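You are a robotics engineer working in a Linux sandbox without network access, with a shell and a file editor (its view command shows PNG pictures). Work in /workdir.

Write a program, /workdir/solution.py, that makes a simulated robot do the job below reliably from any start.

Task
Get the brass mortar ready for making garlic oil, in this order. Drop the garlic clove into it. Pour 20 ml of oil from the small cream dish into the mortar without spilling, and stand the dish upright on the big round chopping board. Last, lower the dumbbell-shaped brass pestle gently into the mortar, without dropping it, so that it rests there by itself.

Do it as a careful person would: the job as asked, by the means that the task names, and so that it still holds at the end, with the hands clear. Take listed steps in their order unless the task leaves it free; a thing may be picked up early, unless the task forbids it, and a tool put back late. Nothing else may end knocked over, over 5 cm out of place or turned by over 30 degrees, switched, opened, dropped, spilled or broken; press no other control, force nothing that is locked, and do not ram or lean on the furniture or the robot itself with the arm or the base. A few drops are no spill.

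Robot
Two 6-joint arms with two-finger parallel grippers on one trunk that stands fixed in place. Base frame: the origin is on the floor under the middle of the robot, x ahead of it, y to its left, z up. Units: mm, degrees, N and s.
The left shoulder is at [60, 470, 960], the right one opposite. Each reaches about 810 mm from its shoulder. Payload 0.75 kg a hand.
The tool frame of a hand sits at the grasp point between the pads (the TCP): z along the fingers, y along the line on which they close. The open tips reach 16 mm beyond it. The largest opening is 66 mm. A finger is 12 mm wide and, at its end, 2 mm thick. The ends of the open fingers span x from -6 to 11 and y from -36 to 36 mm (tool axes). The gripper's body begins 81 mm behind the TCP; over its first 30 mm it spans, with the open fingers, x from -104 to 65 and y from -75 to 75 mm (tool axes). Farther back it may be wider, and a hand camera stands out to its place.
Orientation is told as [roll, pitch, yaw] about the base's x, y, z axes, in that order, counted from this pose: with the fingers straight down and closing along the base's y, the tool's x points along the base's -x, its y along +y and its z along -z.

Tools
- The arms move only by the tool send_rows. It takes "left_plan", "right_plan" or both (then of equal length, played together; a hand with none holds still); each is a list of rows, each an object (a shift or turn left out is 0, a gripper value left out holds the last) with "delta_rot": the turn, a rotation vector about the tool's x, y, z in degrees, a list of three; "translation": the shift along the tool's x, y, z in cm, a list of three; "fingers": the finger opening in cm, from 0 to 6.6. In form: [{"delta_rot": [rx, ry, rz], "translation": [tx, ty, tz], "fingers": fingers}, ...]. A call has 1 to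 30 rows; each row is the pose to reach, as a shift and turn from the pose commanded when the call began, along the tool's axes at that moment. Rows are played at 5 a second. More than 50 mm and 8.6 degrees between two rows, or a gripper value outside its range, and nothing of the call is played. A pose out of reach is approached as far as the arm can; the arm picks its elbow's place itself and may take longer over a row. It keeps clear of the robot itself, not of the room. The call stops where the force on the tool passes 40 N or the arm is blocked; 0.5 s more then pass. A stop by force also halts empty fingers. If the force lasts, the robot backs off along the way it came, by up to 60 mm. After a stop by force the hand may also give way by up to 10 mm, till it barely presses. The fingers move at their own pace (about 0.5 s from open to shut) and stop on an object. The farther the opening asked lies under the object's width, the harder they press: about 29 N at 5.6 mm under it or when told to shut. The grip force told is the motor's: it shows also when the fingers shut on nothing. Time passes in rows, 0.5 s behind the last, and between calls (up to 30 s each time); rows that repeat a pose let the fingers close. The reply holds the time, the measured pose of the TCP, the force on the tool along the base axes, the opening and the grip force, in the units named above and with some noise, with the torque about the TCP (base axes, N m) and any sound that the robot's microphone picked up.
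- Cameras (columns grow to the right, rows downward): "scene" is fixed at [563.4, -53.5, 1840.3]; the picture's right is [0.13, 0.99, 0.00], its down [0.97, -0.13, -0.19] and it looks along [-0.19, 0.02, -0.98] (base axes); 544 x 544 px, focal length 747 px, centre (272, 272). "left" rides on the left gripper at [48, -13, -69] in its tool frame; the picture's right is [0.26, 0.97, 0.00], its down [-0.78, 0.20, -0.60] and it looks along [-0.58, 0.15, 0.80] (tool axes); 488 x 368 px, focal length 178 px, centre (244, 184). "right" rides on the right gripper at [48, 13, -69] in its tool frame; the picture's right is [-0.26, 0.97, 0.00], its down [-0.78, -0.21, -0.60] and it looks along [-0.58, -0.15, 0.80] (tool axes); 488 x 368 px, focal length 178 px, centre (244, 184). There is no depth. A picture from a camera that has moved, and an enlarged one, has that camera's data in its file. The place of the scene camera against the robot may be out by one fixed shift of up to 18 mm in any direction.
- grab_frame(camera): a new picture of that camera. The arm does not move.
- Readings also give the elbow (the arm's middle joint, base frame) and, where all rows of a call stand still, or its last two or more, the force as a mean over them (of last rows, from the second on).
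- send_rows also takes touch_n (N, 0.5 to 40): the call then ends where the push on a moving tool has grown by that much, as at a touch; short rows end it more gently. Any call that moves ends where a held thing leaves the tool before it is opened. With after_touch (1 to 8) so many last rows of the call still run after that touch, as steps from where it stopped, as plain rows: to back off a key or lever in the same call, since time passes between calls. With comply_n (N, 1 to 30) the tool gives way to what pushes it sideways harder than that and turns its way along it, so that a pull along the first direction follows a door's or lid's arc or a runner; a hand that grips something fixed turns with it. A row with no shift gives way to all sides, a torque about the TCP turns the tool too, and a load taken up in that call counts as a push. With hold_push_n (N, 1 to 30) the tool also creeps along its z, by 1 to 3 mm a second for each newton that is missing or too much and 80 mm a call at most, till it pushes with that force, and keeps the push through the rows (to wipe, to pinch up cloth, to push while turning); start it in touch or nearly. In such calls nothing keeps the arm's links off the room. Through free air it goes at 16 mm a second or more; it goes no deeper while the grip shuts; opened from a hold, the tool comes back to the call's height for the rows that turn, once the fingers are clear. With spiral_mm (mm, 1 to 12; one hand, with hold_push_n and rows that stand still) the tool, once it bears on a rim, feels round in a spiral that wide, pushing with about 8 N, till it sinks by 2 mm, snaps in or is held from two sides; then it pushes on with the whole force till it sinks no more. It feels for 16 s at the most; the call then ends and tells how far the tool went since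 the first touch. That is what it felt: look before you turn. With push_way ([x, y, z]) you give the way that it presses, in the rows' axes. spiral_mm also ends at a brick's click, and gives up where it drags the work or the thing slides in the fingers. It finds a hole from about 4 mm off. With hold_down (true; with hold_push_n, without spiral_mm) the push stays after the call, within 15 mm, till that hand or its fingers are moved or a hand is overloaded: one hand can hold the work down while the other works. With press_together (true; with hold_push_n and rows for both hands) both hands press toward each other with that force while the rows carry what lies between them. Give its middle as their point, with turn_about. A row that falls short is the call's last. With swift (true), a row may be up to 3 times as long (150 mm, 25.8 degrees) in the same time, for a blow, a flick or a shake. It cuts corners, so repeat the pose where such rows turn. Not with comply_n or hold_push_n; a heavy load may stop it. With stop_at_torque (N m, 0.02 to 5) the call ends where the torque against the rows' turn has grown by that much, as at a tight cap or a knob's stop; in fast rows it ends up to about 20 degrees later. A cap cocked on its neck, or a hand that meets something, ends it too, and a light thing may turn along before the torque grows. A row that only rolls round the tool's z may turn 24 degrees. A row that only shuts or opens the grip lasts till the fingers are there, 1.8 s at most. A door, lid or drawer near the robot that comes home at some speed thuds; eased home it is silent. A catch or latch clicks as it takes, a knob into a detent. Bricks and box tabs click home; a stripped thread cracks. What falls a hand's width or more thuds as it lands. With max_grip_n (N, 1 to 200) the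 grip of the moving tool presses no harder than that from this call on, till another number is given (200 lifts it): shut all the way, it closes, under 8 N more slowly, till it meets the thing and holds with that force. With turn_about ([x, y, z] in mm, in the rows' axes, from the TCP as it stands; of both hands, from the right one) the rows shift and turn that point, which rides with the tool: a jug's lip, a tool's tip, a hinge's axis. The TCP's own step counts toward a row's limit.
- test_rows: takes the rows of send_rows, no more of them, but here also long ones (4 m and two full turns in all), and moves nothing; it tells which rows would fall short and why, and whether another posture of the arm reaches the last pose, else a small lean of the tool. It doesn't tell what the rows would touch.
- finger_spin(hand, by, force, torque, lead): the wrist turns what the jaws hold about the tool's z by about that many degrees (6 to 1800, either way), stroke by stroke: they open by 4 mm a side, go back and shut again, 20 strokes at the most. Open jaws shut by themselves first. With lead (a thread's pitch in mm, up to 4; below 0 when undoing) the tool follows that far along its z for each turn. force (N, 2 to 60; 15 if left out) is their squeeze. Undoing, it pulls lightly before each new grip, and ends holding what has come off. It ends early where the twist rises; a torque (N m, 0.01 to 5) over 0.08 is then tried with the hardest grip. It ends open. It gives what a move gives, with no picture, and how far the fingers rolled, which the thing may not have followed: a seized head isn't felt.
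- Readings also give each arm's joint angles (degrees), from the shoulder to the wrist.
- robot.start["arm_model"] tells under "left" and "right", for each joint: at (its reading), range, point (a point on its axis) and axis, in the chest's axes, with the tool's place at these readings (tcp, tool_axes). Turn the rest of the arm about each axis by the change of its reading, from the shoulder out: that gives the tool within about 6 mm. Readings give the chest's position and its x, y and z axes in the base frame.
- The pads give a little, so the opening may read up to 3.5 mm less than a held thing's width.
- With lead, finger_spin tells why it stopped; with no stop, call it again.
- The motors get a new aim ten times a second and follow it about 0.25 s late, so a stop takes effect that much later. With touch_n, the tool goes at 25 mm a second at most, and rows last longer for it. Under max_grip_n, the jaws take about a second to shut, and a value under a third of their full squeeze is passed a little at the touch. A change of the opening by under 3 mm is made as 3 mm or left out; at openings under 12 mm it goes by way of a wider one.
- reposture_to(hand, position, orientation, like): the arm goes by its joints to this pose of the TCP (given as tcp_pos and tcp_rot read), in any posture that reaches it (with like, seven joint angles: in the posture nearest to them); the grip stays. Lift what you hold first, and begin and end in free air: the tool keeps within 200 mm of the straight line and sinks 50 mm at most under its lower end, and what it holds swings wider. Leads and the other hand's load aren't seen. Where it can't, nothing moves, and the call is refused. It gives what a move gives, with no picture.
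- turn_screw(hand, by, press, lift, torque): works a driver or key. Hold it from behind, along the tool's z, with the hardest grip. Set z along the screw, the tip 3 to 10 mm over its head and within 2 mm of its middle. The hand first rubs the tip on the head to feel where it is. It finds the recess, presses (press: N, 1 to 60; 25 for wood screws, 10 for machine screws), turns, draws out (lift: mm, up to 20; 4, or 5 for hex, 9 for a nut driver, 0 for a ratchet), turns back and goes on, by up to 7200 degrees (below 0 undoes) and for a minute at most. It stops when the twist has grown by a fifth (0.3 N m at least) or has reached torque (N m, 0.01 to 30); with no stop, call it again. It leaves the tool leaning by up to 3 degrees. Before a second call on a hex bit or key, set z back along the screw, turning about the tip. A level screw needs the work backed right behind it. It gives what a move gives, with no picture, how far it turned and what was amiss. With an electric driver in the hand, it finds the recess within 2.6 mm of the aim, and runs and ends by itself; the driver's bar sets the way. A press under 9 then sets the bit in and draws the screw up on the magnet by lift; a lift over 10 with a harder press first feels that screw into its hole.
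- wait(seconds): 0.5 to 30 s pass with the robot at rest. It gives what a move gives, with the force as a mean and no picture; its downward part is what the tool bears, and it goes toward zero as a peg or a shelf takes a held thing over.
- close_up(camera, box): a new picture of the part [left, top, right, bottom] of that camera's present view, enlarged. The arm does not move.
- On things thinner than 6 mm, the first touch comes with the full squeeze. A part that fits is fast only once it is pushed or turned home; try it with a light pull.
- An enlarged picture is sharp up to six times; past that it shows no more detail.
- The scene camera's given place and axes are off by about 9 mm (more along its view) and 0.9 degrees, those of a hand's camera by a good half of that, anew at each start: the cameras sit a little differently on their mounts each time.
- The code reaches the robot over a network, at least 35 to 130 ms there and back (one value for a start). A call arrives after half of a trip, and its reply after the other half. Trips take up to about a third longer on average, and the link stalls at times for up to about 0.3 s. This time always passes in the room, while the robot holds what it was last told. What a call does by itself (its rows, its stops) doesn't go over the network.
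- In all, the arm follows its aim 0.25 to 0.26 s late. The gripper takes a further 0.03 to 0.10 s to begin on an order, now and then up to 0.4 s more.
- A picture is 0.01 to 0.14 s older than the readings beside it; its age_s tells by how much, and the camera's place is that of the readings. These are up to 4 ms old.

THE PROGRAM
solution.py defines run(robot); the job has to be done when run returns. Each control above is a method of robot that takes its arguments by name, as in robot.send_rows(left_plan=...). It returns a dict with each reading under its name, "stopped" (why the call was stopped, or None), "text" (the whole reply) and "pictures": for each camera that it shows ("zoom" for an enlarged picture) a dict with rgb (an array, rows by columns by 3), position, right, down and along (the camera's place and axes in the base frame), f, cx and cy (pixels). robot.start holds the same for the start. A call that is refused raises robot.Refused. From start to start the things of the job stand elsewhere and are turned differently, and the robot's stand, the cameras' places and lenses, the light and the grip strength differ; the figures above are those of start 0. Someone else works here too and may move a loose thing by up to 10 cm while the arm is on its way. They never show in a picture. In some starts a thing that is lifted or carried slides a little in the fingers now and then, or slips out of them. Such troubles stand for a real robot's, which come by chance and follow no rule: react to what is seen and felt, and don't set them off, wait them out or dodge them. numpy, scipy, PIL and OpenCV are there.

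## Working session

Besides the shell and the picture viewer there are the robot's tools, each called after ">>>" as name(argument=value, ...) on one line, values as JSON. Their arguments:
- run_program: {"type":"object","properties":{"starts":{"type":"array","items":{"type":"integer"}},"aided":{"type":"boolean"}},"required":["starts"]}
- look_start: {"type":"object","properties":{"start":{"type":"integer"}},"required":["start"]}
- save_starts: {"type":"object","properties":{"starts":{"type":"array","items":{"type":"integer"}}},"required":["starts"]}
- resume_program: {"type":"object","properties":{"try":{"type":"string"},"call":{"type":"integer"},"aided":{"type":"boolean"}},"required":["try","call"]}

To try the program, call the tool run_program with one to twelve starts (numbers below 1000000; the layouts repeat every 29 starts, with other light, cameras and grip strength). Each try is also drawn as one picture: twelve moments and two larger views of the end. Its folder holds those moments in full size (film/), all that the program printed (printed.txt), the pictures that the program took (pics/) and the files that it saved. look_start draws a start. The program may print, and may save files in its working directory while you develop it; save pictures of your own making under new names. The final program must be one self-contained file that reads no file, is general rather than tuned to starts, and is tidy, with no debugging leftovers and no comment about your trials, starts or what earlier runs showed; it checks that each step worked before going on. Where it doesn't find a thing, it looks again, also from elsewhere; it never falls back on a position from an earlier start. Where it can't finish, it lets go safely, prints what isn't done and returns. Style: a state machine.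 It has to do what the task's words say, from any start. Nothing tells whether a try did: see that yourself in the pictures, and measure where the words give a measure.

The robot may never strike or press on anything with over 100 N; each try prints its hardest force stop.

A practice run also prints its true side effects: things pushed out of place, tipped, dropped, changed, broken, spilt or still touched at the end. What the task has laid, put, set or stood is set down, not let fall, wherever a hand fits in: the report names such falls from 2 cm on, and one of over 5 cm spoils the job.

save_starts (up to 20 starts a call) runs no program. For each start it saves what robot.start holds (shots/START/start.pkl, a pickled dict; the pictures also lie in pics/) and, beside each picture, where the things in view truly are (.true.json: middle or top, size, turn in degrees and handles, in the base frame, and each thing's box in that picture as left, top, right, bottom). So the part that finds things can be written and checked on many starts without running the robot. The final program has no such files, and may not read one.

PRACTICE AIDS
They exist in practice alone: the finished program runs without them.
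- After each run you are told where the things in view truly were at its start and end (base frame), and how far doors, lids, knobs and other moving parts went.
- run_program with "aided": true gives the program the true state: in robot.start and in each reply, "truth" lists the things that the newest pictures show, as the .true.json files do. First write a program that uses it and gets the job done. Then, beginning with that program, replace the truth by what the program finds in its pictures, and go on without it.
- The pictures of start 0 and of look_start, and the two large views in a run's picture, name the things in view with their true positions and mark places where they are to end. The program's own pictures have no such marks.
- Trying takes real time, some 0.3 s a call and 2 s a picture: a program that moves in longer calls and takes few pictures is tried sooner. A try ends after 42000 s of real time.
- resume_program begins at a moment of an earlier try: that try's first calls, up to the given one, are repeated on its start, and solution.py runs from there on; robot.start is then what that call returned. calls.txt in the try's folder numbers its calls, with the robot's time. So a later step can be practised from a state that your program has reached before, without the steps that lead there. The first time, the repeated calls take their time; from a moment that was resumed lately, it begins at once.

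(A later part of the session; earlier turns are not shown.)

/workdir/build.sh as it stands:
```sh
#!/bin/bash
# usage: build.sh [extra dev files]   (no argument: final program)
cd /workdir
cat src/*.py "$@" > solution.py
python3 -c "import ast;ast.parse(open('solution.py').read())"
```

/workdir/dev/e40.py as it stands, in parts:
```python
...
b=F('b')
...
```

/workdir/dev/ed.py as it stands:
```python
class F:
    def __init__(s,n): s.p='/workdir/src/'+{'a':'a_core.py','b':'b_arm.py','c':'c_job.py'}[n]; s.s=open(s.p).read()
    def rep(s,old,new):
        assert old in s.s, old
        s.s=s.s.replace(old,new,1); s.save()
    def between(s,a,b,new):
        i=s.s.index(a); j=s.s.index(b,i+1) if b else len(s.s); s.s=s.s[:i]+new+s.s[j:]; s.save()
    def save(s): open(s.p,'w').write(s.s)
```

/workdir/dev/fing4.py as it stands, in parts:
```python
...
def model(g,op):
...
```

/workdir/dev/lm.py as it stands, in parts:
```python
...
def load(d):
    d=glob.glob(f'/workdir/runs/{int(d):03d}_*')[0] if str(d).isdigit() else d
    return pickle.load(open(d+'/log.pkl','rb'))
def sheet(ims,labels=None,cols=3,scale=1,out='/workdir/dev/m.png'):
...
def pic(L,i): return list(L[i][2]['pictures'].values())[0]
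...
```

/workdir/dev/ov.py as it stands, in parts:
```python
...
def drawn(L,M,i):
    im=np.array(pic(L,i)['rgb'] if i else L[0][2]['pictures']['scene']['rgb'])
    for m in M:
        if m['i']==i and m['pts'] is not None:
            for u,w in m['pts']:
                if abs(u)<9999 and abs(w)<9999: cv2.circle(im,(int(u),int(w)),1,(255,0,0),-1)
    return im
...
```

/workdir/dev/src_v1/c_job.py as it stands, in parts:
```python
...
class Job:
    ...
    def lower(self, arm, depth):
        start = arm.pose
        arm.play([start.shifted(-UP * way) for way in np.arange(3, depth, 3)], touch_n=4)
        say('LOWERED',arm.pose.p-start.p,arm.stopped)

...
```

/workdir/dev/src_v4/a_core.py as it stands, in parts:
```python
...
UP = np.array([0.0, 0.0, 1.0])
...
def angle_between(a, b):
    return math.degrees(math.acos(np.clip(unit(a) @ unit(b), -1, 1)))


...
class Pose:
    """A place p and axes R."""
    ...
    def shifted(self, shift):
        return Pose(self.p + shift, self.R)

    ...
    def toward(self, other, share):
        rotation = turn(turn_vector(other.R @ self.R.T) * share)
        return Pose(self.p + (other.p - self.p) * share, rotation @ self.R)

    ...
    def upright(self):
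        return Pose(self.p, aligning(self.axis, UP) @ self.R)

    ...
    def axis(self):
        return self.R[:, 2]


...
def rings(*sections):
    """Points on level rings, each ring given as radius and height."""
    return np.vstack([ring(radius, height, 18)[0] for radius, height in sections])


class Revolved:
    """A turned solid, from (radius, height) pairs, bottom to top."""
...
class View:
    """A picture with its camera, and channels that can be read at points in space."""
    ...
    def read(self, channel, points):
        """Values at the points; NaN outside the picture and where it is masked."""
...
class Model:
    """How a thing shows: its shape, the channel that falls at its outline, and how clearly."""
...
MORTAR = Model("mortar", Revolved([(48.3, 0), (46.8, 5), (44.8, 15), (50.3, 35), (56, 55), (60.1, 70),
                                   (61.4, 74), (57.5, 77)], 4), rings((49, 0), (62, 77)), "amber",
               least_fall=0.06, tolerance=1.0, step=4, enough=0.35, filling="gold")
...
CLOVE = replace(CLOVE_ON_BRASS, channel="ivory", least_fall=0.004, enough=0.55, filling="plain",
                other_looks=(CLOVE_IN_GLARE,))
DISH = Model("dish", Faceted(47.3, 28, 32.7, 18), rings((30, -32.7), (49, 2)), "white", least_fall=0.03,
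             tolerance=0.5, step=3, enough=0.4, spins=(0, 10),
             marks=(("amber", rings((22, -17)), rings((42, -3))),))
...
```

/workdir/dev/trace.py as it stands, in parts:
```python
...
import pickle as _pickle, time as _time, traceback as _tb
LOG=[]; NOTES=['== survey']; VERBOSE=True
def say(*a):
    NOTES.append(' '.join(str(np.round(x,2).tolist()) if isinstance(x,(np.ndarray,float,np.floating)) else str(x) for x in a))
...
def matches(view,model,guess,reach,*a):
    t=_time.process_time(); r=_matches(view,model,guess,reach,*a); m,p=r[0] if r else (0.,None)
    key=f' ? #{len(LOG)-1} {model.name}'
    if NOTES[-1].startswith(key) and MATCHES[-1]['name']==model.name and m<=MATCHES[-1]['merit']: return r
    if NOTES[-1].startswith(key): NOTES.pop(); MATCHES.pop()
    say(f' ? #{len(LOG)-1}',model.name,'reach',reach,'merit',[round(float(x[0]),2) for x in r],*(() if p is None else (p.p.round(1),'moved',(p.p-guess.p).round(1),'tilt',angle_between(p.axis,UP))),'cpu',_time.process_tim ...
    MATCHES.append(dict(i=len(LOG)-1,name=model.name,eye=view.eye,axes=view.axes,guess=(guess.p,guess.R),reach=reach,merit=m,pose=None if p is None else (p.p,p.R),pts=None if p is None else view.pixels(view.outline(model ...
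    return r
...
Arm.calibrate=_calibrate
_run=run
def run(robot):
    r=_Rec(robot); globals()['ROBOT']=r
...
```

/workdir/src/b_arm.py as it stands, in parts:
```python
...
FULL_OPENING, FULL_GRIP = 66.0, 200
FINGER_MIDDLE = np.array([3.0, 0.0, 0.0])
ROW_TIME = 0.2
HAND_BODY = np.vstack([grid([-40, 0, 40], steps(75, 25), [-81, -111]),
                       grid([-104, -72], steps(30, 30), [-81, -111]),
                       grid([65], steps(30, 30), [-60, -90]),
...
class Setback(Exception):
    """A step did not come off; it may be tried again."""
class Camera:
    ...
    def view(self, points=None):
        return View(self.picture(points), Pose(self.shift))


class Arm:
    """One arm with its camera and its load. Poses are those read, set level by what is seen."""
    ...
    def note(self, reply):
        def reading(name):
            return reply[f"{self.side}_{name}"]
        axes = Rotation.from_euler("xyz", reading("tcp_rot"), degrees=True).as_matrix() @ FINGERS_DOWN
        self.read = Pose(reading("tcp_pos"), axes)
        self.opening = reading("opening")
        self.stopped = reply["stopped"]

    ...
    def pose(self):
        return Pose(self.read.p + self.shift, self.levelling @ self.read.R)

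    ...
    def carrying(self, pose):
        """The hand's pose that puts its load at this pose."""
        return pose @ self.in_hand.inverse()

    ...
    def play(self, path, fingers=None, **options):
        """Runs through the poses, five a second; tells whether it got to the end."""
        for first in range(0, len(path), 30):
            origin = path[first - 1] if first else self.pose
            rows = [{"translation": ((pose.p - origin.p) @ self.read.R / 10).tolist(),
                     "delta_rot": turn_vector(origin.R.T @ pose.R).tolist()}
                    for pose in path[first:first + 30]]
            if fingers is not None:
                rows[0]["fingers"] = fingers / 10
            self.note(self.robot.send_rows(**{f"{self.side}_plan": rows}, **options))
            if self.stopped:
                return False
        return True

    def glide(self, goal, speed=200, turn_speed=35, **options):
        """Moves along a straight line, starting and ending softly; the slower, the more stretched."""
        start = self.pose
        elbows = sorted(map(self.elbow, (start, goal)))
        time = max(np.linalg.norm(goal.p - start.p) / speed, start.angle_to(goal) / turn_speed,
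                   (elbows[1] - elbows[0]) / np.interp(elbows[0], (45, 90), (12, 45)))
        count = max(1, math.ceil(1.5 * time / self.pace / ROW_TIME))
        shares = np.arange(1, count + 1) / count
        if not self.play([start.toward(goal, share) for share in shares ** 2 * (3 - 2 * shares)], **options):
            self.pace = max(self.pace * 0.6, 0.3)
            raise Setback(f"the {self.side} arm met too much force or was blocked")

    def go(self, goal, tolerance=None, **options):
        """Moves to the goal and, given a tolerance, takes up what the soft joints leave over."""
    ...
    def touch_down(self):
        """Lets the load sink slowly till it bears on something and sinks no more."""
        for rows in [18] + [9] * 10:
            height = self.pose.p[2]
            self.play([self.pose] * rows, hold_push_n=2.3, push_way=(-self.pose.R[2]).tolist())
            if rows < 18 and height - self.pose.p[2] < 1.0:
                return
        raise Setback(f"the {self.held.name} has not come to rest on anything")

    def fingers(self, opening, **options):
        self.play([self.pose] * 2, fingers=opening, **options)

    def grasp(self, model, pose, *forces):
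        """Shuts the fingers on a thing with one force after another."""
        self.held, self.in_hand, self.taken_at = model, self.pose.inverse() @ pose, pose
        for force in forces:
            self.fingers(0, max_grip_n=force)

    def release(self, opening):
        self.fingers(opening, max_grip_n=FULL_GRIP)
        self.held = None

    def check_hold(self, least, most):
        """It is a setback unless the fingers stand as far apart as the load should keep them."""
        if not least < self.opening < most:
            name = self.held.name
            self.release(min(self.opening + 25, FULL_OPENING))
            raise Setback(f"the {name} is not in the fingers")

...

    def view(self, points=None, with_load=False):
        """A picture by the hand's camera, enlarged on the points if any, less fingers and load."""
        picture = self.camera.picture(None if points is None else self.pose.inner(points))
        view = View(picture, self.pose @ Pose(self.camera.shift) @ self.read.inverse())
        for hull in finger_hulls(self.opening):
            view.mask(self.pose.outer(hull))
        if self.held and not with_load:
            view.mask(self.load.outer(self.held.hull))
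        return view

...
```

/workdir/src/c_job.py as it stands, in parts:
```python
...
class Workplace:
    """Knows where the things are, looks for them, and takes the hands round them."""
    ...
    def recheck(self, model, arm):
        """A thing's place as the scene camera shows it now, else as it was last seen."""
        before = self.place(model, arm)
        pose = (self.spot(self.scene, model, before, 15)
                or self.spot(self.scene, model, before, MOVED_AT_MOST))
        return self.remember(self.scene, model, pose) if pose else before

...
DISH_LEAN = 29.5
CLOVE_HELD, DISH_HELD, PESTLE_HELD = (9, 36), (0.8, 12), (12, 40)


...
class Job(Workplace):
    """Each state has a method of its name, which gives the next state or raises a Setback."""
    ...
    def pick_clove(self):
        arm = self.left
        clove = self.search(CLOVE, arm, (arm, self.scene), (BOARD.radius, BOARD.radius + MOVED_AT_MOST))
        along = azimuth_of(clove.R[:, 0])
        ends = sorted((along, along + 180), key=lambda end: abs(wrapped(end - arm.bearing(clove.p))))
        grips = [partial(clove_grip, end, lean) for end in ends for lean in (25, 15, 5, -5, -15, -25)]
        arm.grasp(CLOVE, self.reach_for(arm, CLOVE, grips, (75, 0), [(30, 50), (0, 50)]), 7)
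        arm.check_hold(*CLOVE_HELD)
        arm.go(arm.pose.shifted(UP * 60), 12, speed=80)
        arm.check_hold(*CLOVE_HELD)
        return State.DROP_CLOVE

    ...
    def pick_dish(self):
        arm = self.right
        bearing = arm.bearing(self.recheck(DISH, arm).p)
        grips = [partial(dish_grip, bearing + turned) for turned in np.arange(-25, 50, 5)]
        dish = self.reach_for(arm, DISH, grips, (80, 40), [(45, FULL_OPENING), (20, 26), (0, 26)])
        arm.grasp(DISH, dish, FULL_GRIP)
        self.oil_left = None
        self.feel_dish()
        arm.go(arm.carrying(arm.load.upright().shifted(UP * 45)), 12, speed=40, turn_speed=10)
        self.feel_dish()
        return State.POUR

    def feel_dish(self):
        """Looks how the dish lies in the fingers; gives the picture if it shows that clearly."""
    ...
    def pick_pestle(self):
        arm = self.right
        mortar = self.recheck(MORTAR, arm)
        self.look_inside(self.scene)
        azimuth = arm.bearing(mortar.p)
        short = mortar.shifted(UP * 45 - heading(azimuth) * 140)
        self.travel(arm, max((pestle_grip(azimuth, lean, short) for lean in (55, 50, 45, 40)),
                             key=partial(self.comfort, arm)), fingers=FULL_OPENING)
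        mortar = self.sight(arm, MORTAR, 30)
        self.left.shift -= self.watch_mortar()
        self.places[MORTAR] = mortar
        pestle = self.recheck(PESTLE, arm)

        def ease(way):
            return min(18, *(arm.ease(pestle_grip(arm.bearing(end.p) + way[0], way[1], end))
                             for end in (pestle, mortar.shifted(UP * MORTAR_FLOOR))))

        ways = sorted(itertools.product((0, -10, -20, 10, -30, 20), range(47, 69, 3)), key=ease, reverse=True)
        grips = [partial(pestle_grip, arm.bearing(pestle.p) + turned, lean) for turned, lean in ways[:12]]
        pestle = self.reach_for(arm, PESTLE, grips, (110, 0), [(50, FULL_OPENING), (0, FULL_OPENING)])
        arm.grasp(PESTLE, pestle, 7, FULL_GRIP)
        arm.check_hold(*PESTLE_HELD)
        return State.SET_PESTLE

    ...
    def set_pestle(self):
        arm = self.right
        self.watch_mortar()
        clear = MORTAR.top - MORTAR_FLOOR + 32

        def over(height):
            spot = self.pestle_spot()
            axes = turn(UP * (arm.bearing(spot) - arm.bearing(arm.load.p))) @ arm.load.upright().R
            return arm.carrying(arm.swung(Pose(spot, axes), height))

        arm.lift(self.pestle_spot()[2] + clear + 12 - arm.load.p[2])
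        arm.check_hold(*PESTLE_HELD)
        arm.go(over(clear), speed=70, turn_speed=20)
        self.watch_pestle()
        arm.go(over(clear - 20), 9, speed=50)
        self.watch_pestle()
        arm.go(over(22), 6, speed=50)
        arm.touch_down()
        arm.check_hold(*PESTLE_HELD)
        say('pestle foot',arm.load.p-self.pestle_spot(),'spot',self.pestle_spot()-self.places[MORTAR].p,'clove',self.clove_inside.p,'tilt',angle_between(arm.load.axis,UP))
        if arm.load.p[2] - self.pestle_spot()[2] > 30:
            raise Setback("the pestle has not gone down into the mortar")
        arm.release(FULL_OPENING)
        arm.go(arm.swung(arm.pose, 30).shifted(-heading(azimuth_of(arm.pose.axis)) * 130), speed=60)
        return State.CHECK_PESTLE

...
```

```bash
cd /workdir; cat dev/ov.py; cat dev/stress.py; cat dev/cases.py; cat dev/lm.py
```

```text
# usage: ov.py RUN cols scale idx...   pictures of a run with the fitted outlines
import sys,pickle,glob,cv2,numpy as np
from lm import load,pic,sheet
def rundir(d): return glob.glob(f'/workdir/runs/{d}')[0] if '_' in d else glob.glob(f'/workdir/runs/{int(d):03d}_*')[0]
def drawn(L,M,i):
    im=np.array(pic(L,i)['rgb'] if i else L[0][2]['pictures']['scene']['rgb'])
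    for m in M:
        if m['i']==i and m['pts'] is not None:
            for u,w in m['pts']:
                if abs(u)<9999 and abs(w)<9999: cv2.circle(im,(int(u),int(w)),1,(255,0,0),-1)
    return im
if __name__=='__main__':
    d=rundir(sys.argv[1]); L=load(d); M=pickle.load(open(d+'/matches.pkl','rb'))
    idx=[int(a) for a in sys.argv[4:]] or [i for i,l in enumerate(L) if l[2].get('pictures')]
    sheet([drawn(L,M,i) for i in idx],idx,int(sys.argv[2]),float(sys.argv[3]))
# usage: stress.py MODELREGEX gain [camera]   re-runs stored fits with the current code at another exposure (gain relative to the typical one)
import sys,glob,pickle,re,numpy as np,types,cv2
sys.path.insert(0,'/workdir/dev')
from lm import sheet
mod=types.ModuleType('cur'); sys.modules['cur']=mod; G=mod.__dict__; G['say']=lambda *a:None
exec(compile(''.join(open(f).read() for f in sorted(glob.glob('/workdir/src/*.py'))),'s','exec'),G)
globals().update({k:v for k,v in G.items() if not k.startswith('__')})
TYP={'left':72,'right':91,'scene':106}
def runs(pat='*'): return sorted(d[:-10] for d in glob.glob(f'/workdir/runs/{pat}/cases.pkl'))
def own_gain(d):
    try: return pickle.load(open(d+'/gain.pkl','rb'))
    except FileNotFoundError: pass
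    S=pickle.load(open(d+'/log.pkl','rb'))[0][2]
    ref={'left':(45,62,95,147),'right':None,'scene':None}
    g={c:float(np.mean(np.percentile(S['pictures'][c]['rgb'],np.arange(30,76,5)))/t) for c,t in (('left',90),('right',104),('scene',118))}
    pickle.dump(g,open(d+'/gain.pkl','wb')); return g
def view_of(c,gain=1.0):
    v=c['view']; rgb=np.clip(v['rgb'].astype(np.float32)*gain,0,255).astype(np.uint8)
    view=View(dict(position=v['eye'],right=v['axes'][0],down=v['axes'][1],along=v['axes'][2],f=v['focal'],cx=v['centre'][0],cy=v['centre'][1],rgb=rgb))
    m=np.unpackbits(v['mask'])[:rgb.shape[0]*rgb.shape[1]].reshape(rgb.shape[:2])>0
    for ch in view.channels.values(): ch[m]=np.nan
    return view
def cases(rx,camera=None,pat='*'):
    for d in runs(pat):
        g=own_gain(d)
        for c in pickle.load(open(d+'/cases.pkl','rb')):
            if re.fullmatch(rx,c['model']) and (camera is None or c['camera']==camera):
                c['gain']=g[c['camera']]; yield c
def best(view,model,c):
    f=[m for g in c['guesses'] for m in matches(view,model,Pose(*g),c['reach'])]
    return max(f,key=lambda e:e[0],default=(0,None))
def draw(view,pts,col=(255,0,0),im=None):
    im=view.rgb.copy() if im is None else im
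    for u,w in view.pixels(pts):
        if abs(u)<9999 and abs(w)<9999: cv2.circle(im,(int(u),int(w)),1,col,-1)
    return im
if __name__=='__main__':
    from collections import defaultdict
    rx,gain=sys.argv[1],float(sys.argv[2]); cam=sys.argv[3] if len(sys.argv)>3 else None
    T=defaultdict(list)
    for c in cases(rx,cam):
        if not c['result'] or c['kind']=='matches' or '6013' in c['run'] and c['model']=='CLOVE': continue
        view=view_of(c,gain/c['gain'] if gain else 1)
        if c['kind']=='gauge':
            o=gauge(view,Pose(*c['dish'])); T[c['model'],c['camera']].append((c['run'],c['i'],1.0 if o else 0.,o.volume-c['result'][0] if o else np.nan,0,bool(o)))
        else:
            model=G[c['model']]; m,p=best(view,model,c); r=Pose(*c['result'])
            T[c['model'],c['camera']].append((c['run'],c['i'],m,np.linalg.norm(p.p-r.p) if p else np.nan,angle_between(p.axis,r.axis) if p else np.nan,m>=1))
    for k,v in T.items():
        a=np.array([e[2:] for e in v],float); ok=a[:,3]>0
        print(k,'n',len(v),'found',ok.sum(),'merit p5/50',np.percentile(a[:,0],[5,50]).round(2),'err mean %.2f'%np.mean(a[ok,1]),'|err| p50/95/max',np.percentile(np.abs(a[ok,1]),[50,95,100]).round(1) if ok.any() else '','ang',np.percentile(a[ok,2],[50,95,100]).round(1) if ok.any() else '')
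        print('    missed',[(e[0][4:].replace('start',''),e[1]) for e in v if not e[5]][:14])
# replays runs with their own program and stores every fit as a case
import sys,glob,pickle,numpy as np,os,copy
def collect(d):
    L=pickle.load(open(d+'/log.pkl','rb'))
    src=open(d+'/solution.py').read().split('# ---- development harness')[0]
    import types
    mod=types.ModuleType('replayed'); sys.modules['replayed']=mod; G=mod.__dict__; G['say']=lambda *a:None; G['print']=lambda *a:None
    exec(compile(src,'s','exec'),G)
    class R:
        start=L[0][2]; i=0
        class Refused(Exception): pass
        def __getattr__(s,n):
            def f(**k):
                R.i+=1
                assert L[R.i][0]==n,(R.i,n,L[R.i][0])
                return L[R.i][2]
            return f
    out=[]; job=[None]
    names={id(v):k for k,v in G.items() if isinstance(v,G['Model'])}
    def vw(view): return dict(rgb=view.rgb,eye=view.eye,axes=view.axes,focal=view.focal,centre=view.centre,mask=np.packbits(np.isnan(view.channels['light'])))
    def base(view):
        j=job[0]
        return dict(run=os.path.basename(d),i=R.i,camera=L[R.i][1].get('camera'),view=vw(view),places={m.name:(p.p,p.R) for m,p in j.places.items()},truth=L[R.i][2].get('truth'),
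                    hands={a.side:(a.pose.p,a.pose.R) for a in (j.left,j.right)})
    m0,f0,g0=G['matches'],G['find'],G['gauge']; infind=[False]
    def matches(view,model,guess,reach,ground=None):
        r=m0(view,model,guess,reach,ground)
        if not infind[0]: out.append(dict(base(view),kind='matches',model=names[id(model)],guesses=[(guess.p,guess.R)],reach=reach,result=[(m,p.p,p.R) for m,p in r]))
        return r
    def find(view,model,guesses,reach):
        infind[0]=True; r=f0(view,model,guesses,reach); infind[0]=False
        out.append(dict(base(view),kind='find',model=names[id(model)],guesses=[(g.p,g.R) for g in guesses],reach=reach,result=r and (r.p,r.R)))
        return r
    def gauge(view,dish):
        r=g0(view,dish); out.append(dict(base(view),kind='gauge',model='OIL',dish=(dish.p,dish.R),result=r and (r.volume,r.up))); return r
    G.update(matches=matches,find=find,gauge=gauge)
    job[0]=G['Job'](R())
    try: job[0].work()
    except (AssertionError,IndexError) as e: print('diverged',d,e)
    print(d,len(out),R.i,len(L))
    return out
for d in sys.argv[1:]:
    pickle.dump(collect(d),open(d+'/cases.pkl','wb'))
import sys,pickle,glob
import numpy as np
from PIL import Image, ImageDraw
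def load(d):
    d=glob.glob(f'/workdir/runs/{int(d):03d}_*')[0] if str(d).isdigit() else d
    return pickle.load(open(d+'/log.pkl','rb'))
def sheet(ims,labels=None,cols=3,scale=1,out='/workdir/dev/m.png'):
    ims=[Image.fromarray(np.ascontiguousarray(i)).convert('RGB') for i in ims]
    if scale!=1: ims=[i.resize((int(i.width*scale),int(i.height*scale)),Image.LANCZOS) for i in ims]
    rows=[list(range(k,min(k+cols,len(ims)))) for k in range(0,len(ims),cols)]
    w=max(i.width for i in ims); H=[max(ims[j].height for j in r) for r in rows]
    m=Image.new('RGB',(w*min(cols,len(ims)),sum(H))); y=0
    for r,h in zip(rows,H):
        for c,j in enumerate(r):
            m.paste(ims[j],(c*w,y))
            if labels: ImageDraw.Draw(m).text((c*w+3,y+3),str(labels[j]),fill=(255,0,255),font_size=16)
        y+=h
    m.save(out)
def pic(L,i): return list(L[i][2]['pictures'].values())[0]
if __name__=='__main__':
    L=load(sys.argv[1])
    if len(sys.argv)==2:
        print([(i,l[0][:5],l[1].get('camera','')) for i,l in enumerate(L) if l[2].get('pictures')])
    else:
        idx=[int(a) for a in sys.argv[4:]]
        sheet([pic(L,i)['rgb'] for i in idx],idx,int(sys.argv[2]),float(sys.argv[3]))
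```

```bash
cd /workdir/dev; cat > pz.py <<'EOF'
import sys,glob,pickle,numpy as np,cv2
from lm import load,pic,sheet
from ov import drawn
ims=[];lab=[]
for d in sorted(glob.glob('/workdir/runs/021_*')):
    L=load(d); M=pickle.load(open(d+'/matches.pkl','rb'))
    m=[m for m in M if m['name']=='pestle' and L[m['i']][1].get('camera')=='scene']
    z=[x for x in m if L[x['i']][0]=='close_up' and x['merit']>0]; x=(z or m)[0]
    im=drawn(L,M,x['i']); raw=np.array(pic(L,x['i'])['rgb'])
    c=x['pts'].mean(0).astype(int); h=int(np.ptp(x['pts'],axis=0).max()*0.75)
    cut=lambda a: cv2.resize(a[max(c[1]-h,0):c[1]+h,max(c[0]-h,0):c[0]+h],(200,200))
    ims.append(np.hstack([cut(raw),cut(im)])); lab.append('%s %.2f'%(d.split('start')[1],x['merit']))
sheet(ims,lab,3)
EOF
python3 pz.py
```

```text
(no output)
```

View /workdir/dev/m.png

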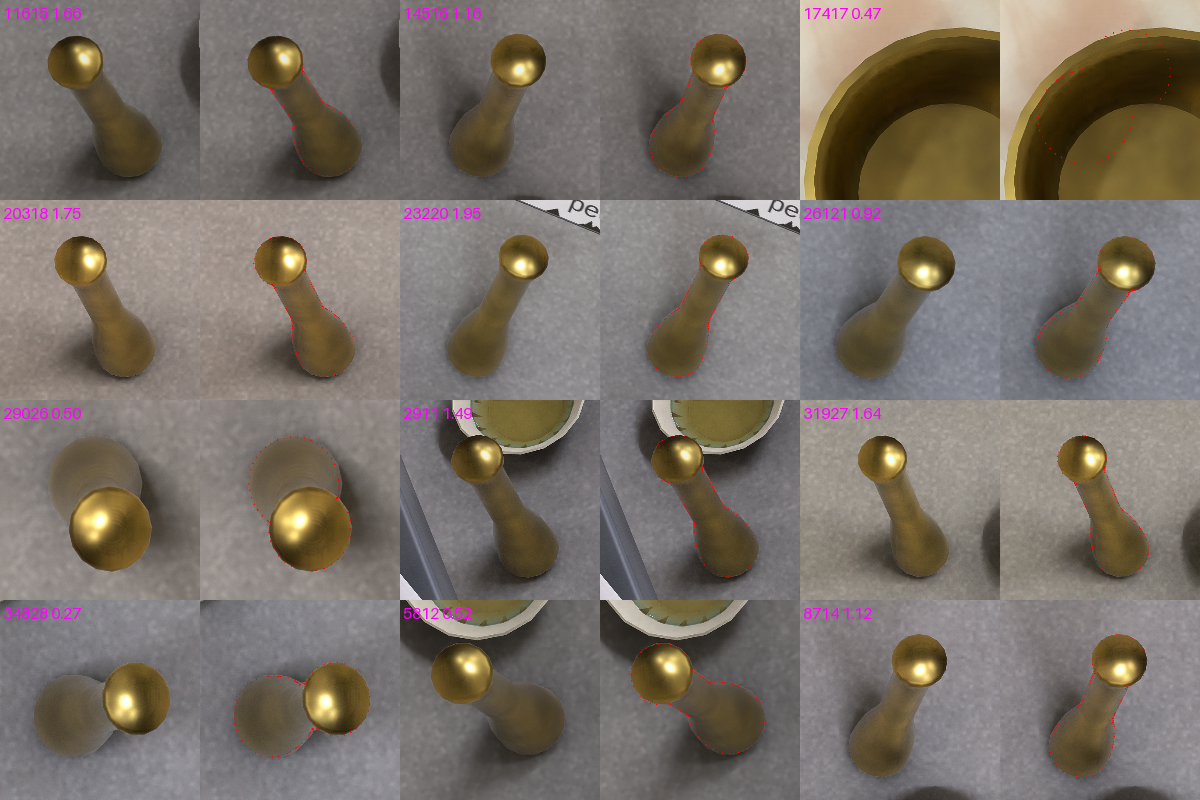

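```bash
cd /workdir/dev; cat > e41.py <<'EOF'
from ed import F
a=F('a')
a.between('PESTLE = Model(','CLOVE_ON_BRASS =','''PESTLE_SIDE_ON = Model("pestle", Revolved([(14, 0), (19.6, 4), (19.2, 12), (18.1, 25), (15.9, 40), (11.8, 58),
                                           (10.3, 80), (10.3, 135), (12.4, 147), (15.1, 157), (11.9, 164),
                                           (5.8, 168)], 3), rings((21, 0), (17, 84), (16, 168)), "yellow",
                       least_fall=0.05, tolerance=1.0, step=3, enough=0.5, filling="gold")

PESTLE_FROM_ABOVE = replace(PESTLE_SIDE_ON, enough=0.55, filling="",
                            marks=(("gold", rings((10, 160)), rings((22, 160))),))

PESTLE = replace(PESTLE_SIDE_ON, other_looks=(PESTLE_FROM_ABOVE,))

HELD_PESTLE = replace(PESTLE_SIDE_ON, enough=0.2, shift_sd=(15, 15, 15))

HANDLE_START = 95.0
HANDLE = replace(PESTLE_SIDE_ON, enough=0.4, turn_sd=(7, 7, 90),
                 shape=Revolved([(10.3, 0), (10.3, 40), (12.4, 52), (15.1, 62), (11.9, 69), (5.8, 73)], 3))

''')
EOF
python3 e41.py
cat > pz2.py <<'EOF'
from stress import *
from lm import load,pic
import time
for d in sorted(glob.glob('/workdir/runs/02[01]_*')+glob.glob('/workdir/runs/01[78]_*'))[int(sys.argv[1])::2]:
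    L=load(d); M=pickle.load(open(d+'/matches.pkl','rb'))
    m=[m for m in M if m['name']=='pestle' and L[m['i']][1].get('camera')=='scene' and m['i']<14]
    out=[]
    for x in m:
        v=View(pic(L,x['i'])); g=Pose(*x['guess']); t=time.process_time()
        ground=(lambda p: np.full(len(p),g.p[2])) if x['reach']>15 else None
        r=matches(v,PESTLE_FROM_ABOVE,g,x['reach'],ground)
        out.append('%s old %.2f new %s d%.0f'%('F' if x['reach']>15 else 'z',x['merit'],[round(float(a),2) for a,_ in r[:3]],np.linalg.norm(r[0][1].p-x['pose'][0]) if r and x['pose'] else -1))
    print(d.split('/')[-1],' | '.join(out),flush=True)
EOF
(python3 pz2.py 0 > o0.txt & python3 pz2.py 1 > o1.txt; wait); cat o0.txt o1.txt | sort
```

```text
017_start1008 F old 0.73 new [1.52, 0.63, 0.52] d0 | z old 0.61 new [1.35] d0
017_start2009 F old 0.93 new [1.72, 0.5, 0.5] d0 | z old 0.93 new [1.73] d0
017_start3010 F old 0.59 new [1.55, 0.58, 0.46] d1 | z old 0.60 new [1.62] d0
017_start4011 F old 0.82 new [1.52, 0.49, 0.4] d0 | z old 0.78 new [1.52] d0
017_start5012 F old 0.96 new [1.75, 0.44, 0.34] d0 | z old 0.95 new [1.75] d0
017_start6 F old 0.89 new [1.62, 0.74, 0.59] d1 | z old 0.88 new [1.65] d0
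017_start6013 F old 0.74 new [1.58, 0.66, 0.51] d0 | z old 0.66 new [1.48] d0
017_start7014 F old 0.95 new [1.71, 0.6, 0.44] d1 | z old 0.93 new [1.73] d0
018_start1008 F old 1.46 new [1.51, 0.74, 0.62] d0 | z old 1.24 new [1.35] d0
018_start19 F old 1.43 new [1.28, 0.54, 0.5] d0 | z old 1.46 new [1.48] d0
018_start6 F old 1.78 new [1.63, 0.7, 0.52] d1 | z old 1.74 new [1.64] d0
018_start6013 F old 1.49 new [1.58, 0.73, 0.66] d0 | z old 1.31 new [1.48] d0
020_start1 F old 1.85 new [1.52, 0.7, 0.51] d0 | z old 1.87 new [1.6] d0
020_start1008 F old 1.46 new [1.52, 0.71, 0.36] d0 | z old 1.21 new [1.34] d0
020_start2 F old 1.76 new [1.62, 0.57, 0.27] d0 | z old 1.66 new [1.5] d0
020_start3 F old 1.63 new [1.59, 0.62, 0.61] d0 | z old 1.61 new [1.62] d0
020_start5 F old 0.66 new [1.72, 0.86, 0.7] d0 | z old 0.46 new [1.27] d0 | z old 0.49 new [0.47] d7
020_start6013 F old 1.49 new [1.58, 0.73, 0.69] d0 | z old 1.32 new [1.49] d1
021_start11615 F old 1.72 new [1.54, 0.7, 0.42] d1 | z old 1.66 new [1.59] d0
021_start14516 F old 1.32 new [1.34, 0.5, 0.45] d0 | z old 1.16 new [1.31] d0
021_start17417 F old 0.58 new [1.37, 0.64, 0.54] d226 | z old 0.47 new [0.5] d4 | z old 0.35 new [1.14] d0
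021_start20318 F old 1.64 new [1.55, 0.51, 0.45] d0 | z old 1.75 new [1.65] d0
021_start23220 F old 1.73 new [1.48, 0.52, 0.49] d0 | z old 1.95 new [1.69] d0
021_start26121 F old 1.02 new [1.39, 0.65, 0.62] d0 | z old 0.92 new [1.37] d0
021_start29026 F old 0.55 new [1.24, 0.59, 0.5] d0 | z old 0.50 new [1.16] d0
021_start2911 F old 1.22 new [1.19, 0.61, 0.58] d0 | z old 1.49 new [1.57] d0
021_start31927 F old 1.65 new [1.55, 0.58, 0.38] d0 | z old 1.64 new [1.58] d0
021_start34828 F old 0.30 new [1.03, 0.62, 0.57] d0
021_start5812 F old 0.59 new [1.14, 0.68, 0.47] d0 | z old 0.52 new [1.11] d0 | z old 0.17 new [0.25] d2
021_start8714 F old 1.01 new [1.21, 0.57, 0.47] d0 | z old 1.12 new [1.38] d0
```

```bash
cd /workdir; sed -i 's/PESTLE_FROM_ABOVE = replace(PESTLE_SIDE_ON, enough=0.55/PESTLE_FROM_ABOVE = replace(PESTLE_SIDE_ON, enough=0.48/' src/a_core.py; grep -H 'reach 140' runs/01[5-9]_*/notes.txt runs/021_*/notes.txt | cut -c6-170; echo; for r in runs/021_*; do echo ${r#*start} $(grep -E '^(POURED)' $r/notes.txt | awk '{printf "%s(%s) ",$2,$4}') '|' $(grep 'dish rests' $r/notes.txt | cut -c11-) '|' $(grep 'pestle foot' $r/notes.txt | sed -E 's/spot.*tilt/tilt/;s/pestle foot//'); done; echo; python3 - <<'EOF'
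import pickle,glob,numpy as np,collections
T=collections.defaultdict(list)
for d in sorted(glob.glob('/workdir/runs/021_*')):
    L=pickle.load(open(d+'/log.pkl','rb')); M=pickle.load(open(d+'/matches.pkl','rb'))
    for m in M:
        if m['name']!='oil' and L[m['i']][0]=='close_up': T[m['name'],L[m['i']][1]['camera']].append((m['merit'],d.split('start')[1],m['i']))
        if m['name']=='oil': T['oil','right'].append((1. if m['volume'] else 0.,d.split('start')[1],m['i']))
for k,v in T.items(): print(k,len(v),np.percentile([x[0] for x in v],[5,25,50]).round(2),[(round(float(a),2),b,c) for a,b,c in sorted(v) if a<1.15][:12])
EOF
```

```text
015_start0/notes.txt: ? #114 pestle reach 140.0 merit [0.22, 0.07, 0.05, 0.0, 0.0, 0.0] [610.2, -209.6, 850.7] moved [-14.5, 0.4, 6.2] tilt 0.32 cpu 0.29
016_start5/notes.txt: ? #134 pestle reach 140.0 merit [0.29, 0.13, 0.02, 0.0, -0.0, -0.0] [651.7, -155.9, 854.0] moved [5.8, 6.3, 10.6] tilt 0.47 cpu 0.28
017_start2009/notes.txt: ? #21 clove reach 140.0 merit [0.75, 0.58] [435.0, 64.1, 880.0] moved [-0.3, 2.1, 1.6] tilt 0.41 cpu 0.36
021_start17417/notes.txt: ? #148 pestle reach 140.0 merit [0.42, 0.1, 0.01, 0.0, 0.0, 0.0] [652.9, -150.8, 843.5] moved [21.6, -11.5, 2.3] tilt 0.64 cpu 0.21
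021_start26121/notes.txt: ? #144 pestle reach 140.0 merit [1.12, 0.14, 0.08, 0.0, 0.0] [659.7, -151.8, 838.4] moved [-18.1, -14.9, -8.7] tilt 1.34 cpu 0.23
021_start29026/notes.txt: ? #144 pestle reach 140.0 merit [0.57, 0.34, 0.18] [658.8, -140.3, 850.2] moved [-48.2, -34.3, -26.9] tilt 0.43 cpu 0.22
021_start29026/notes.txt: ? #164 pestle reach 140.0 merit [0.58, 0.48, 0.01, 0.0, 0.0] [658.8, -140.3, 848.8] moved [13.1, -1.6, 0.6] tilt 0.48 cpu 0.17
021_start34828/notes.txt: ? #145 pestle reach 140.0 merit [0.32, 0.0, 0.0, 0.0, -0.0, -0.0] [651.9, -153.1, 845.4] moved [-11.8, 40.4, 28.0] tilt 0.84 cpu 0.22
021_start34828/notes.txt: ? #149 pestle reach 140.0 merit [1.93, 0.42] [658.1, -141.3, 859.6] moved [-5.6, 52.2, 42.2] tilt 0.91 cpu 0.26
021_start34828/notes.txt: ? #164 pestle reach 140.0 merit [0.33, 0.14, 0.13, 0.0, 0.0, 0.0] [651.8, -153.1, 846.2] moved [-1.4, -10.2, -15.3] tilt 0.87 cpu 0.21
021_start5812/notes.txt: ? #138 pestle reach 140.0 merit [0.81, 0.07, 0.0, 0.0, -0.0] [602.5, -199.3, 851.9] moved [16.8, 28.6, 18.7] tilt 1.01 cpu 0.28

11615 0.0(53.67) 7.46(45.81) 17.34(35.41) 20.24(32.36) | [0.45, 5.56, -4.96] 0.98 | [5.01, 0.32, 1.99] tilt 2.18
14516 0.0(53.92) 11.12(42.22) 15.02(38.12) 17.96(35.02) 21.12(31.69) | [-1.58, 0.81, 0.77] 1.42 | [3.97, 1.71, 1.87] tilt 2.41
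17417 0.0(53.58) 8.72(44.4) 16.21(36.52) 18.96(33.63) | [3.24, 4.19, 1.65] 1.43 | [2.86, 6.43, 2.82] tilt 2.96
20318 0.0(53.94) 6.73(46.86) 18.39(34.59) | [1.66, 1.56, 0.75] 1.61 | [3.26, 0.46, 3.34] tilt 2.51
23220 0.0(53.23) 5.58(47.36) 15.79(36.61) 19.78(32.41) | [3.41, 2.17, -2.06] 1.21 | [3.34, 0.77, 2.85] tilt 2.16
26121 0.0(54.19) 8.9(44.83) 18.28(34.95) 20.41(32.7) | [4.34, 4.42, -0.24] 1.47 | [3.57, 3.73, 2.21] tilt 2.51
29026 0.0(54.36) 5.99(48.06) 16.0(37.52) 20.05(33.26) | [4.51, 1.53, -2.93] 1.92 | [6.72, 0.86, 2.48] tilt 2.87
2911 0.0(54.88) 7.0(47.51) 16.29(37.73) 18.95(34.93) | [2.46, 1.1, 1.12] 1.72 | [1.77, 3.23, 0.91] tilt 2.43
31927 0.0(54.04) 7.13(46.54) 17.03(36.11) 20.79(32.16) | [7.33, 5.43, -3.95] 2.1 | [3.29, -0.47, 1.89] tilt 2.19
34828 0.0(54.09) 6.5(47.25) 17.82(35.33) 20.1(32.93) | [2.39, 5.19, 2.62] 3.69 | [5.94, 2.31, 2.46] tilt 2.69
5812 0.0(53.65) 7.56(45.69) 15.78(37.04) 19.64(32.98) | [2.14, 3.11, -1.18] 1.55 | [3.57, 2.02, 2.16] tilt 2.51
8714 0.0(54.24) 5.37(48.59) 15.3(38.13) 18.57(34.69) | [1.06, 4.35, 1.28] 1.19 | [3.04, 2.88, 2.6] tilt 1.97

('board', 'scene') 12 [2.33 3.17 3.25] []
('mortar', 'scene') 64 [2.69 2.78 2.84] []
('dish', 'scene') 24 [1.66 2.15 2.31] []
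('pestle', 'scene') 35 [0.01 0.37 0.64] [(-0.0, '29026', 143), (-0.0, '34828', 144), (0.01, '5812', 137), (0.17, '5812', 9), (0.26, '34828', 165), (0.27, '34828', 163), (0.31, '17417', 149), (0.31, '17417', 147), (0.35, '17417', 9), (0.38, '29026', 166), (0.45, '29026', 163), (0.45, '29026', 146)]
('mortar', 'left') 122 [1.85 2.06 2.2 ] []
('clove', 'left') 67 [0.85 1.53 1.65] [(0.25, '34828', 16), (0.64, '17417', 19), (0.73, '31927', 15), (0.84, '17417', 18), (0.86, '14516', 15)]
('dish', 'right') 313 [1.3  1.43 1.5 ] [(0.78, '31927', 125), (1.08, '17417', 129), (1.12, '11615', 120)]
('mortar', 'right') 74 [2.13 2.41 2.74] []
('oil', 'right') 145 [1. 1. 1.] [(1.0, '11615', 69), (1.0, '11615', 71), (1.0, '11615', 73), (1.0, '11615', 84), (1.0, '11615', 86), (1.0, '11615', 88), (1.0, '11615', 98), (1.0, '11615', 100), (1.0, '11615', 102), (1.0, '11615', 113), (1.0, '11615', 115), (1.0, '11615', 117)]
('clove', 'scene') 14 [1.39 1.85 2.08] [(1.01, '17417', 140)]
('pestle', 'right') 46 [1.65 1.8  1.9 ] []
('pestle', 'left') 36 [1.46 1.68 1.8 ] []
```

```bash
cd /workdir; python3 - <<'EOF'
import pickle,glob,numpy as np,collections,sys
sys.path.insert(0,'dev')
from stress import *
for d in sorted(glob.glob('/workdir/runs/021_*')+glob.glob('/workdir/runs/01[678]_*')):
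    L=pickle.load(open(d+'/log.pkl','rb')); M=pickle.load(open(d+'/matches.pkl','rb'))
    op=None; ops=[]
    for i,(n,k,o) in enumerate(L):
        ops.append((o.get('right_opening',ops[-1][0] if ops else 66),o.get('left_opening',ops[-1][1] if ops else 66)))
    P=[]
    for m in M:
        if m['name']=='dish' and L[m['i']][1].get('camera')=='right' and ops[m['i']][0]<12 and m['pose'] is not None and m['merit']>1:
            p=Pose(*m['pose']); P.append((m['i'],(p.p-m['eye'])@m['axes'].T,p.axis@m['axes'].T))
    if len(P)<3: continue
    J=[(b[0],np.linalg.norm(b[1]-a[1]),angle_between(a[2],b[2])) for a,b in zip(P,P[1:])]
    big=[(i,round(s,1),round(t,1)) for i,s,t in J if s>1.5 or t>2]
    snd=[(i,[l for l in o.get('text','').split('\n') if 'sound' in l or 'heard' in l or 'left the' in l or 'slid' in l]) for i,(n,k,o) in enumerate(L)]
    print(d.split('/')[-1],len(P),'total %.1f mm %.1f deg'%(np.linalg.norm(P[-2][1]-P[0][1]),angle_between(P[-2][2],P[0][2])),big,[s for s in snd if s[1]])
EOF
```

```text
018_start1008 21 total 3.2 mm 2.4 deg [(58, np.float64(2.7), 1.0), (61, np.float64(2.5), 0.3), (103, np.float64(1.7), 1.0), (118, np.float64(2.0), 1.4)] []
018_start19 21 total 3.0 mm 2.1 deg [(105, np.float64(1.6), 0.6), (111, np.float64(3.1), 1.3), (126, np.float64(2.4), 1.0), (143, np.float64(3.4), 0.4), (146, np.float64(2.2), 1.0), (149, np.float64(1.8), 1.0)] []
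018_start6 25 total 1.9 mm 2.1 deg [(80, np.float64(2.0), 0.8), (133, np.float64(1.9), 2.6)] []
018_start6013 17 total 2.3 mm 3.3 deg [(70, np.float64(2.0), 0.5), (97, np.float64(1.5), 0.8), (118, np.float64(1.8), 1.0)] []
021_start11615 21 total 4.1 mm 0.1 deg [(120, np.float64(4.9), 3.2), (122, np.float64(1.6), 3.3)] []
021_start14516 25 total 2.0 mm 3.8 deg [(134, np.float64(2.1), 1.0), (137, np.float64(3.0), 1.4)] []
021_start17417 21 total 1.7 mm 2.1 deg [(78, np.float64(1.5), 0.8), (98, np.float64(1.5), 0.8), (106, np.float64(1.8), 1.0), (129, np.float64(2.3), 0.6)] []
021_start20318 17 total 1.8 mm 2.2 deg [(100, np.float64(1.6), 0.6), (108, np.float64(2.5), 0.8)] []
021_start23220 21 total 3.7 mm 1.9 deg [(70, np.float64(1.9), 1.0), (74, np.float64(2.4), 1.3), (119, np.float64(2.7), 0.6)] []
021_start26121 21 total 2.0 mm 2.5 deg [(80, np.float64(2.1), 1.2), (95, np.float64(2.4), 1.3), (109, np.float64(2.4), 1.5), (117, np.float64(2.0), 1.1), (125, np.float64(2.2), 2.2), (127, np.float64(2.0), 0.9), (130, np.float64(1.5), 1.3)] []
021_start29026 21 total 2.1 mm 2.1 deg [(125, np.float64(1.7), 1.1)] []
021_start2911 22 total 2.2 mm 3.3 deg [(58, np.float64(3.9), 3.0), (61, np.float64(2.1), 3.1), (112, np.float64(2.2), 1.1), (120, np.float64(1.7), 1.3), (122, np.float64(1.7), 0.8), (125, np.float64(2.4), 0.5)] []
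021_start31927 20 total 2.0 mm 3.1 deg [(131, np.float64(2.0), 0.8)] []
021_start34828 21 total 4.1 mm 1.0 deg [(122, np.float64(2.5), 0.7), (131, np.float64(1.9), 0.8)] []
021_start5812 21 total 2.3 mm 1.7 deg [(60, np.float64(1.2), 2.1), (64, np.float64(2.1), 1.0), (74, np.float64(2.6), 1.3), (100, np.float64(2.2), 1.2), (102, np.float64(1.6), 0.9), (119, np.float64(1.7), 2.0)] []
021_start8714 21 total 3.8 mm 2.8 deg [(108, np.float64(1.6), 1.0), (124, np.float64(1.9), 1.2)] []
```

```bash
cd /workdir; python3 - <<'EOF'
import pickle,glob,numpy as np,collections,sys,re
sys.path.insert(0,'dev')
from stress import *
for d in sorted(glob.glob('/workdir/runs/021_*')+glob.glob('/workdir/runs/01[678]_*')):
    L=pickle.load(open(d+'/log.pkl','rb')); M=pickle.load(open(d+'/matches.pkl','rb'))
    lo=[o['left_opening'] for n,k,o in L if n=='send_rows' and 'left_plan' in k and o['left_opening']<30]
    out=[]
    for m in M:
        if m['name']=='pestle' and L[m['i']][1].get('camera')=='left' and m['pose'] is not None and m['reach']==12:
            o=[o for n,k,o in L[:m['i']] if 'right_tcp_pos' in o][-1]
            out.append((o['right_tcp_pos'][2]-m['pose'][0][2],angle_between(m['pose'][1][:,2],UP)))
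    print(d.split('/')[-1],'clove op',min(lo,default=0),max(lo,default=0),'pestle below tcp/tilt',np.round(out,0).tolist())
EOF
```

```text
016_start1 clove op 17.0 17.3 pestle below tcp/tilt []
016_start2 clove op 16.9 16.9 pestle below tcp/tilt []
016_start4 clove op 16.6 17.3 pestle below tcp/tilt []
016_start5 clove op 16.9 17.1 pestle below tcp/tilt []
016_start6 clove op 17.4 17.4 pestle below tcp/tilt []
016_start7 clove op 14.4 14.4 pestle below tcp/tilt []
017_start1008 clove op 17.0 17.0 pestle below tcp/tilt [[111.0, 9.0], [111.0, 4.0]]
017_start2009 clove op 16.7 16.7 pestle below tcp/tilt [[115.0, 9.0], [114.0, 7.0]]
017_start3010 clove op 16.8 16.8 pestle below tcp/tilt [[114.0, 9.0], [114.0, 5.0]]
017_start4011 clove op 16.8 16.8 pestle below tcp/tilt [[113.0, 9.0], [113.0, 6.0]]
017_start5012 clove op 16.3 16.3 pestle below tcp/tilt [[117.0, 9.0], [116.0, 5.0]]
017_start6 clove op 17.4 17.4 pestle below tcp/tilt [[111.0, 13.0], [116.0, 9.0]]
017_start6013 clove op 0 0 pestle below tcp/tilt []
017_start7014 clove op 17.3 17.3 pestle below tcp/tilt [[112.0, 10.0], [120.0, 6.0]]
018_start1008 clove op 17.0 17.0 pestle below tcp/tilt [[110.0, 9.0], [113.0, 8.0]]
018_start19 clove op 16.8 16.8 pestle below tcp/tilt [[115.0, 12.0], [116.0, 6.0]]
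018_start6 clove op 16.5 16.8 pestle below tcp/tilt [[114.0, 13.0], [116.0, 6.0]]
018_start6013 clove op 17.0 17.0 pestle below tcp/tilt [[110.0, 8.0], [112.0, 6.0]]
021_start11615 clove op 16.9 16.9 pestle below tcp/tilt [[114.0, 10.0], [114.0, 8.0]]
021_start14516 clove op 16.9 16.9 pestle below tcp/tilt [[110.0, 11.0], [110.0, 9.0]]
021_start17417 clove op 15.6 16.0 pestle below tcp/tilt [[115.0, 10.0], [117.0, 6.0]]
021_start20318 clove op 16.8 16.8 pestle below tcp/tilt [[118.0, 9.0], [118.0, 6.0]]
021_start23220 clove op 16.7 17.3 pestle below tcp/tilt [[110.0, 12.0], [113.0, 7.0]]
021_start26121 clove op 17.4 17.6 pestle below tcp/tilt [[113.0, 10.0], [113.0, 6.0]]
021_start29026 clove op 17.1 17.1 pestle below tcp/tilt [[117.0, 8.0], [118.0, 7.0]]
021_start2911 clove op 15.4 15.4 pestle below tcp/tilt [[113.0, 9.0], [112.0, 7.0]]
021_start31927 clove op 16.9 17.3 pestle below tcp/tilt [[107.0, 10.0], [109.0, 8.0]]
021_start34828 clove op 16.8 16.9 pestle below tcp/tilt [[120.0, 9.0], [122.0, 7.0]]
021_start5812 clove op 16.7 16.7 pestle below tcp/tilt [[112.0, 11.0], [112.0, 8.0]]
021_start8714 clove op 17.0 17.0 pestle below tcp/tilt [[113.0, 11.0], [113.0, 7.0]]
```

```bash
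cd /workdir/dev; cat > e42.py <<'EOF'
from ed import F
import re
b=F('b')
b.rep('''ROW_TIME = 0.2
''','''ROW_TIME = 0.2
HELD_OPENINGS = {CLOVE: (9, 36), DISH: (0.8, 12), PESTLE: (12, 40)}
''')
b.rep('''        if not self.play([start.toward(goal, share) for share in shares ** 2 * (3 - 2 * shares)], **options):
            self.pace''','''        self.play([start.toward(goal, share) for share in shares ** 2 * (3 - 2 * shares)], **options)
        self.check_hold()
        if self.stopped:
            self.pace''')
b.rep('''five a second; tells whether it got to the end."""''','''five a second, unless the robot stops."""''')
b.rep('''            if self.stopped:
                return False
        return True
''','''            if self.stopped:
                return
''')
b.rep('''push_way=(-self.pose.R[2]).tolist())
''','''push_way=(-self.pose.R[2]).tolist())
            self.check_hold()
''')
b.rep('''            self.fingers(0, max_grip_n=force)
''','''            self.fingers(0, max_grip_n=force)
        self.check_hold()
''')
b.between('    def check_hold(','    def view(self, points=None, with_load','''    def check_hold(self):
        """It is a setback unless the fingers stand as far apart as a load should keep them."""
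        least, most = HELD_OPENINGS.get(self.held, (-math.inf, math.inf))
        if not least < self.opening < most:
            name = self.held.name
            self.release(min(self.opening + 25, FULL_OPENING))
            raise Setback(f"the {name} is not in the fingers")

    def wait(self, seconds):
        self.note(self.robot.wait(seconds=seconds))
        self.check_hold()

''')
c=F('c')
c.s=re.sub(r'^ *say\(.*\n','',c.s,flags=re.M)
c.s=re.sub(r'^ *arm\.check_hold\(.*\n','',c.s,flags=re.M); c.save()
c.rep('CLOVE_HELD, DISH_HELD, PESTLE_HELD = (9, 36), (0.8, 12), (12, 40)\n','')
c.rep('arm.go(arm.pose.shifted(UP * 60), 12, speed=80)','arm.go(arm.pose.shifted(UP * 90), 12, speed=80)')
c.rep('''        bearing = arm.bearing(self.recheck(DISH, arm).p)
''','''        self.recheck(PESTLE, arm)
        bearing = arm.bearing(self.recheck(DISH, arm).p)
''')
c.rep('''        arm.go(arm.carrying(arm.load.upright().shifted(UP * 45)), 12, speed=40, turn_speed=10)
        self.feel_dish()
''','''        for rise in (45, 60):
            arm.go(arm.carrying(arm.load.upright().shifted(UP * rise)), 12, speed=40, turn_speed=10)
            self.feel_dish()
        for neighbour in (PESTLE, MORTAR):
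            self.recheck(neighbour, arm)
''')
t=open('trace.py').read()
t=t.replace("NOTES=['== survey']","NOTES=['']")
t=t.replace("_run=run\n",'''def _wrap(name):
    f=getattr(Job,name)
    def g(s):
        say('==',name)
        try: return f(s)
        except s.troubles as e: say('!!',e); raise
    setattr(Job,name,g)
for _s in list(State)[:-1]: _wrap(_s.name.lower())
_mo=Job.measure_oil
def _measure(s): v=_mo(s); say('OIL',v,'poured before',s.oil_poured,'bias',s.tilt_bias); return v
Job.measure_oil=_measure
_rel=Arm.release
def _release(s,o):
    if s.held: say('RELEASE',s.held.name,s.load.p,'tilt',angle_between(s.load.axis,UP))
    _rel(s,o)
Arm.release=_release
_run=run
''')
open('trace.py','w').write(t)
EOF
python3 e42.py; cd ..; grep -n "say(\|_HELD\b" src/*.py
cat > dev/inject.py <<'EOF'

# ---- injected troubles (dev only), chosen by the scenario number
import zlib as _z
_DONE=set()
def _once(k):
    if k in _DONE: return False
    _DONE.add(k); return True
def _stale(job,model,d):
    job.places[model]=job.places[model].shifted([*d,0]); say('INJECT stale',model.name,d)
SCEN=None
_reach=Workplace.reach_for
def _reach_for(s,arm,model,*a):
    d={CLOVE:(-20,75),DISH:(-70,-50),PESTLE:(-60,-60)}[model]
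    if SCEN=='stale' and _once(model): _stale(s,model,d)
    return _reach(s,arm,model,*a)
Workplace.reach_for=_reach_for
for _n,_d in (('drop_clove',(-30,70)),('pour',(-50,-60))):
    def _mk(f,n=_n,d=_d):
        def g(s):
            if SCEN=='stale' and _once(n): _stale(s,MORTAR,d)
            if SCEN=='drop' and n=='drop_clove' and _once(n):
                say('INJECT drop clove'); s.left.fingers(30); s.left.fingers(0)
            return f(s)
        return g
    setattr(Job,_n,_mk(getattr(Job,_n)))
_lift=Arm.lift
def _lift2(s,rise):
    if SCEN=='drop' and _once('pestle'):
        _lift(s,12); say('INJECT drop pestle'); s.fingers(40); s.go(s.pose.shifted(-s.pose.axis*45),speed=40) if False else None
        h=s.held; s.held=None; s.go(s.pose.shifted(-s.pose.axis*50),speed=40); s.fingers(0); s.held=h
    if SCEN=='slide' and _once('pestle'):
        say('INJECT slide pestle'); h=s.held; s.held=None; s.fingers(40); s.go(s.pose.shifted(UP*20),3,speed=30); s.fingers(0,max_grip_n=7); s.fingers(0,max_grip_n=200); s.held=h
    _lift(s,rise)
Arm.lift=_lift2
_run0=run
def run(robot):
    global SCEN
    d=[t for t in robot.start['truth'] if t['name']=='oil dish'][0]['centre']
    SCEN={606:'stale',594:'drop',622:'slide',487:'stale',518:'drop'}.get(round(d[0]),'none'); print('scenario',SCEN)
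    _run0(robot)
EOF
./build.sh dev/inject.py dev/trace.py
```

```text
(no output)
```

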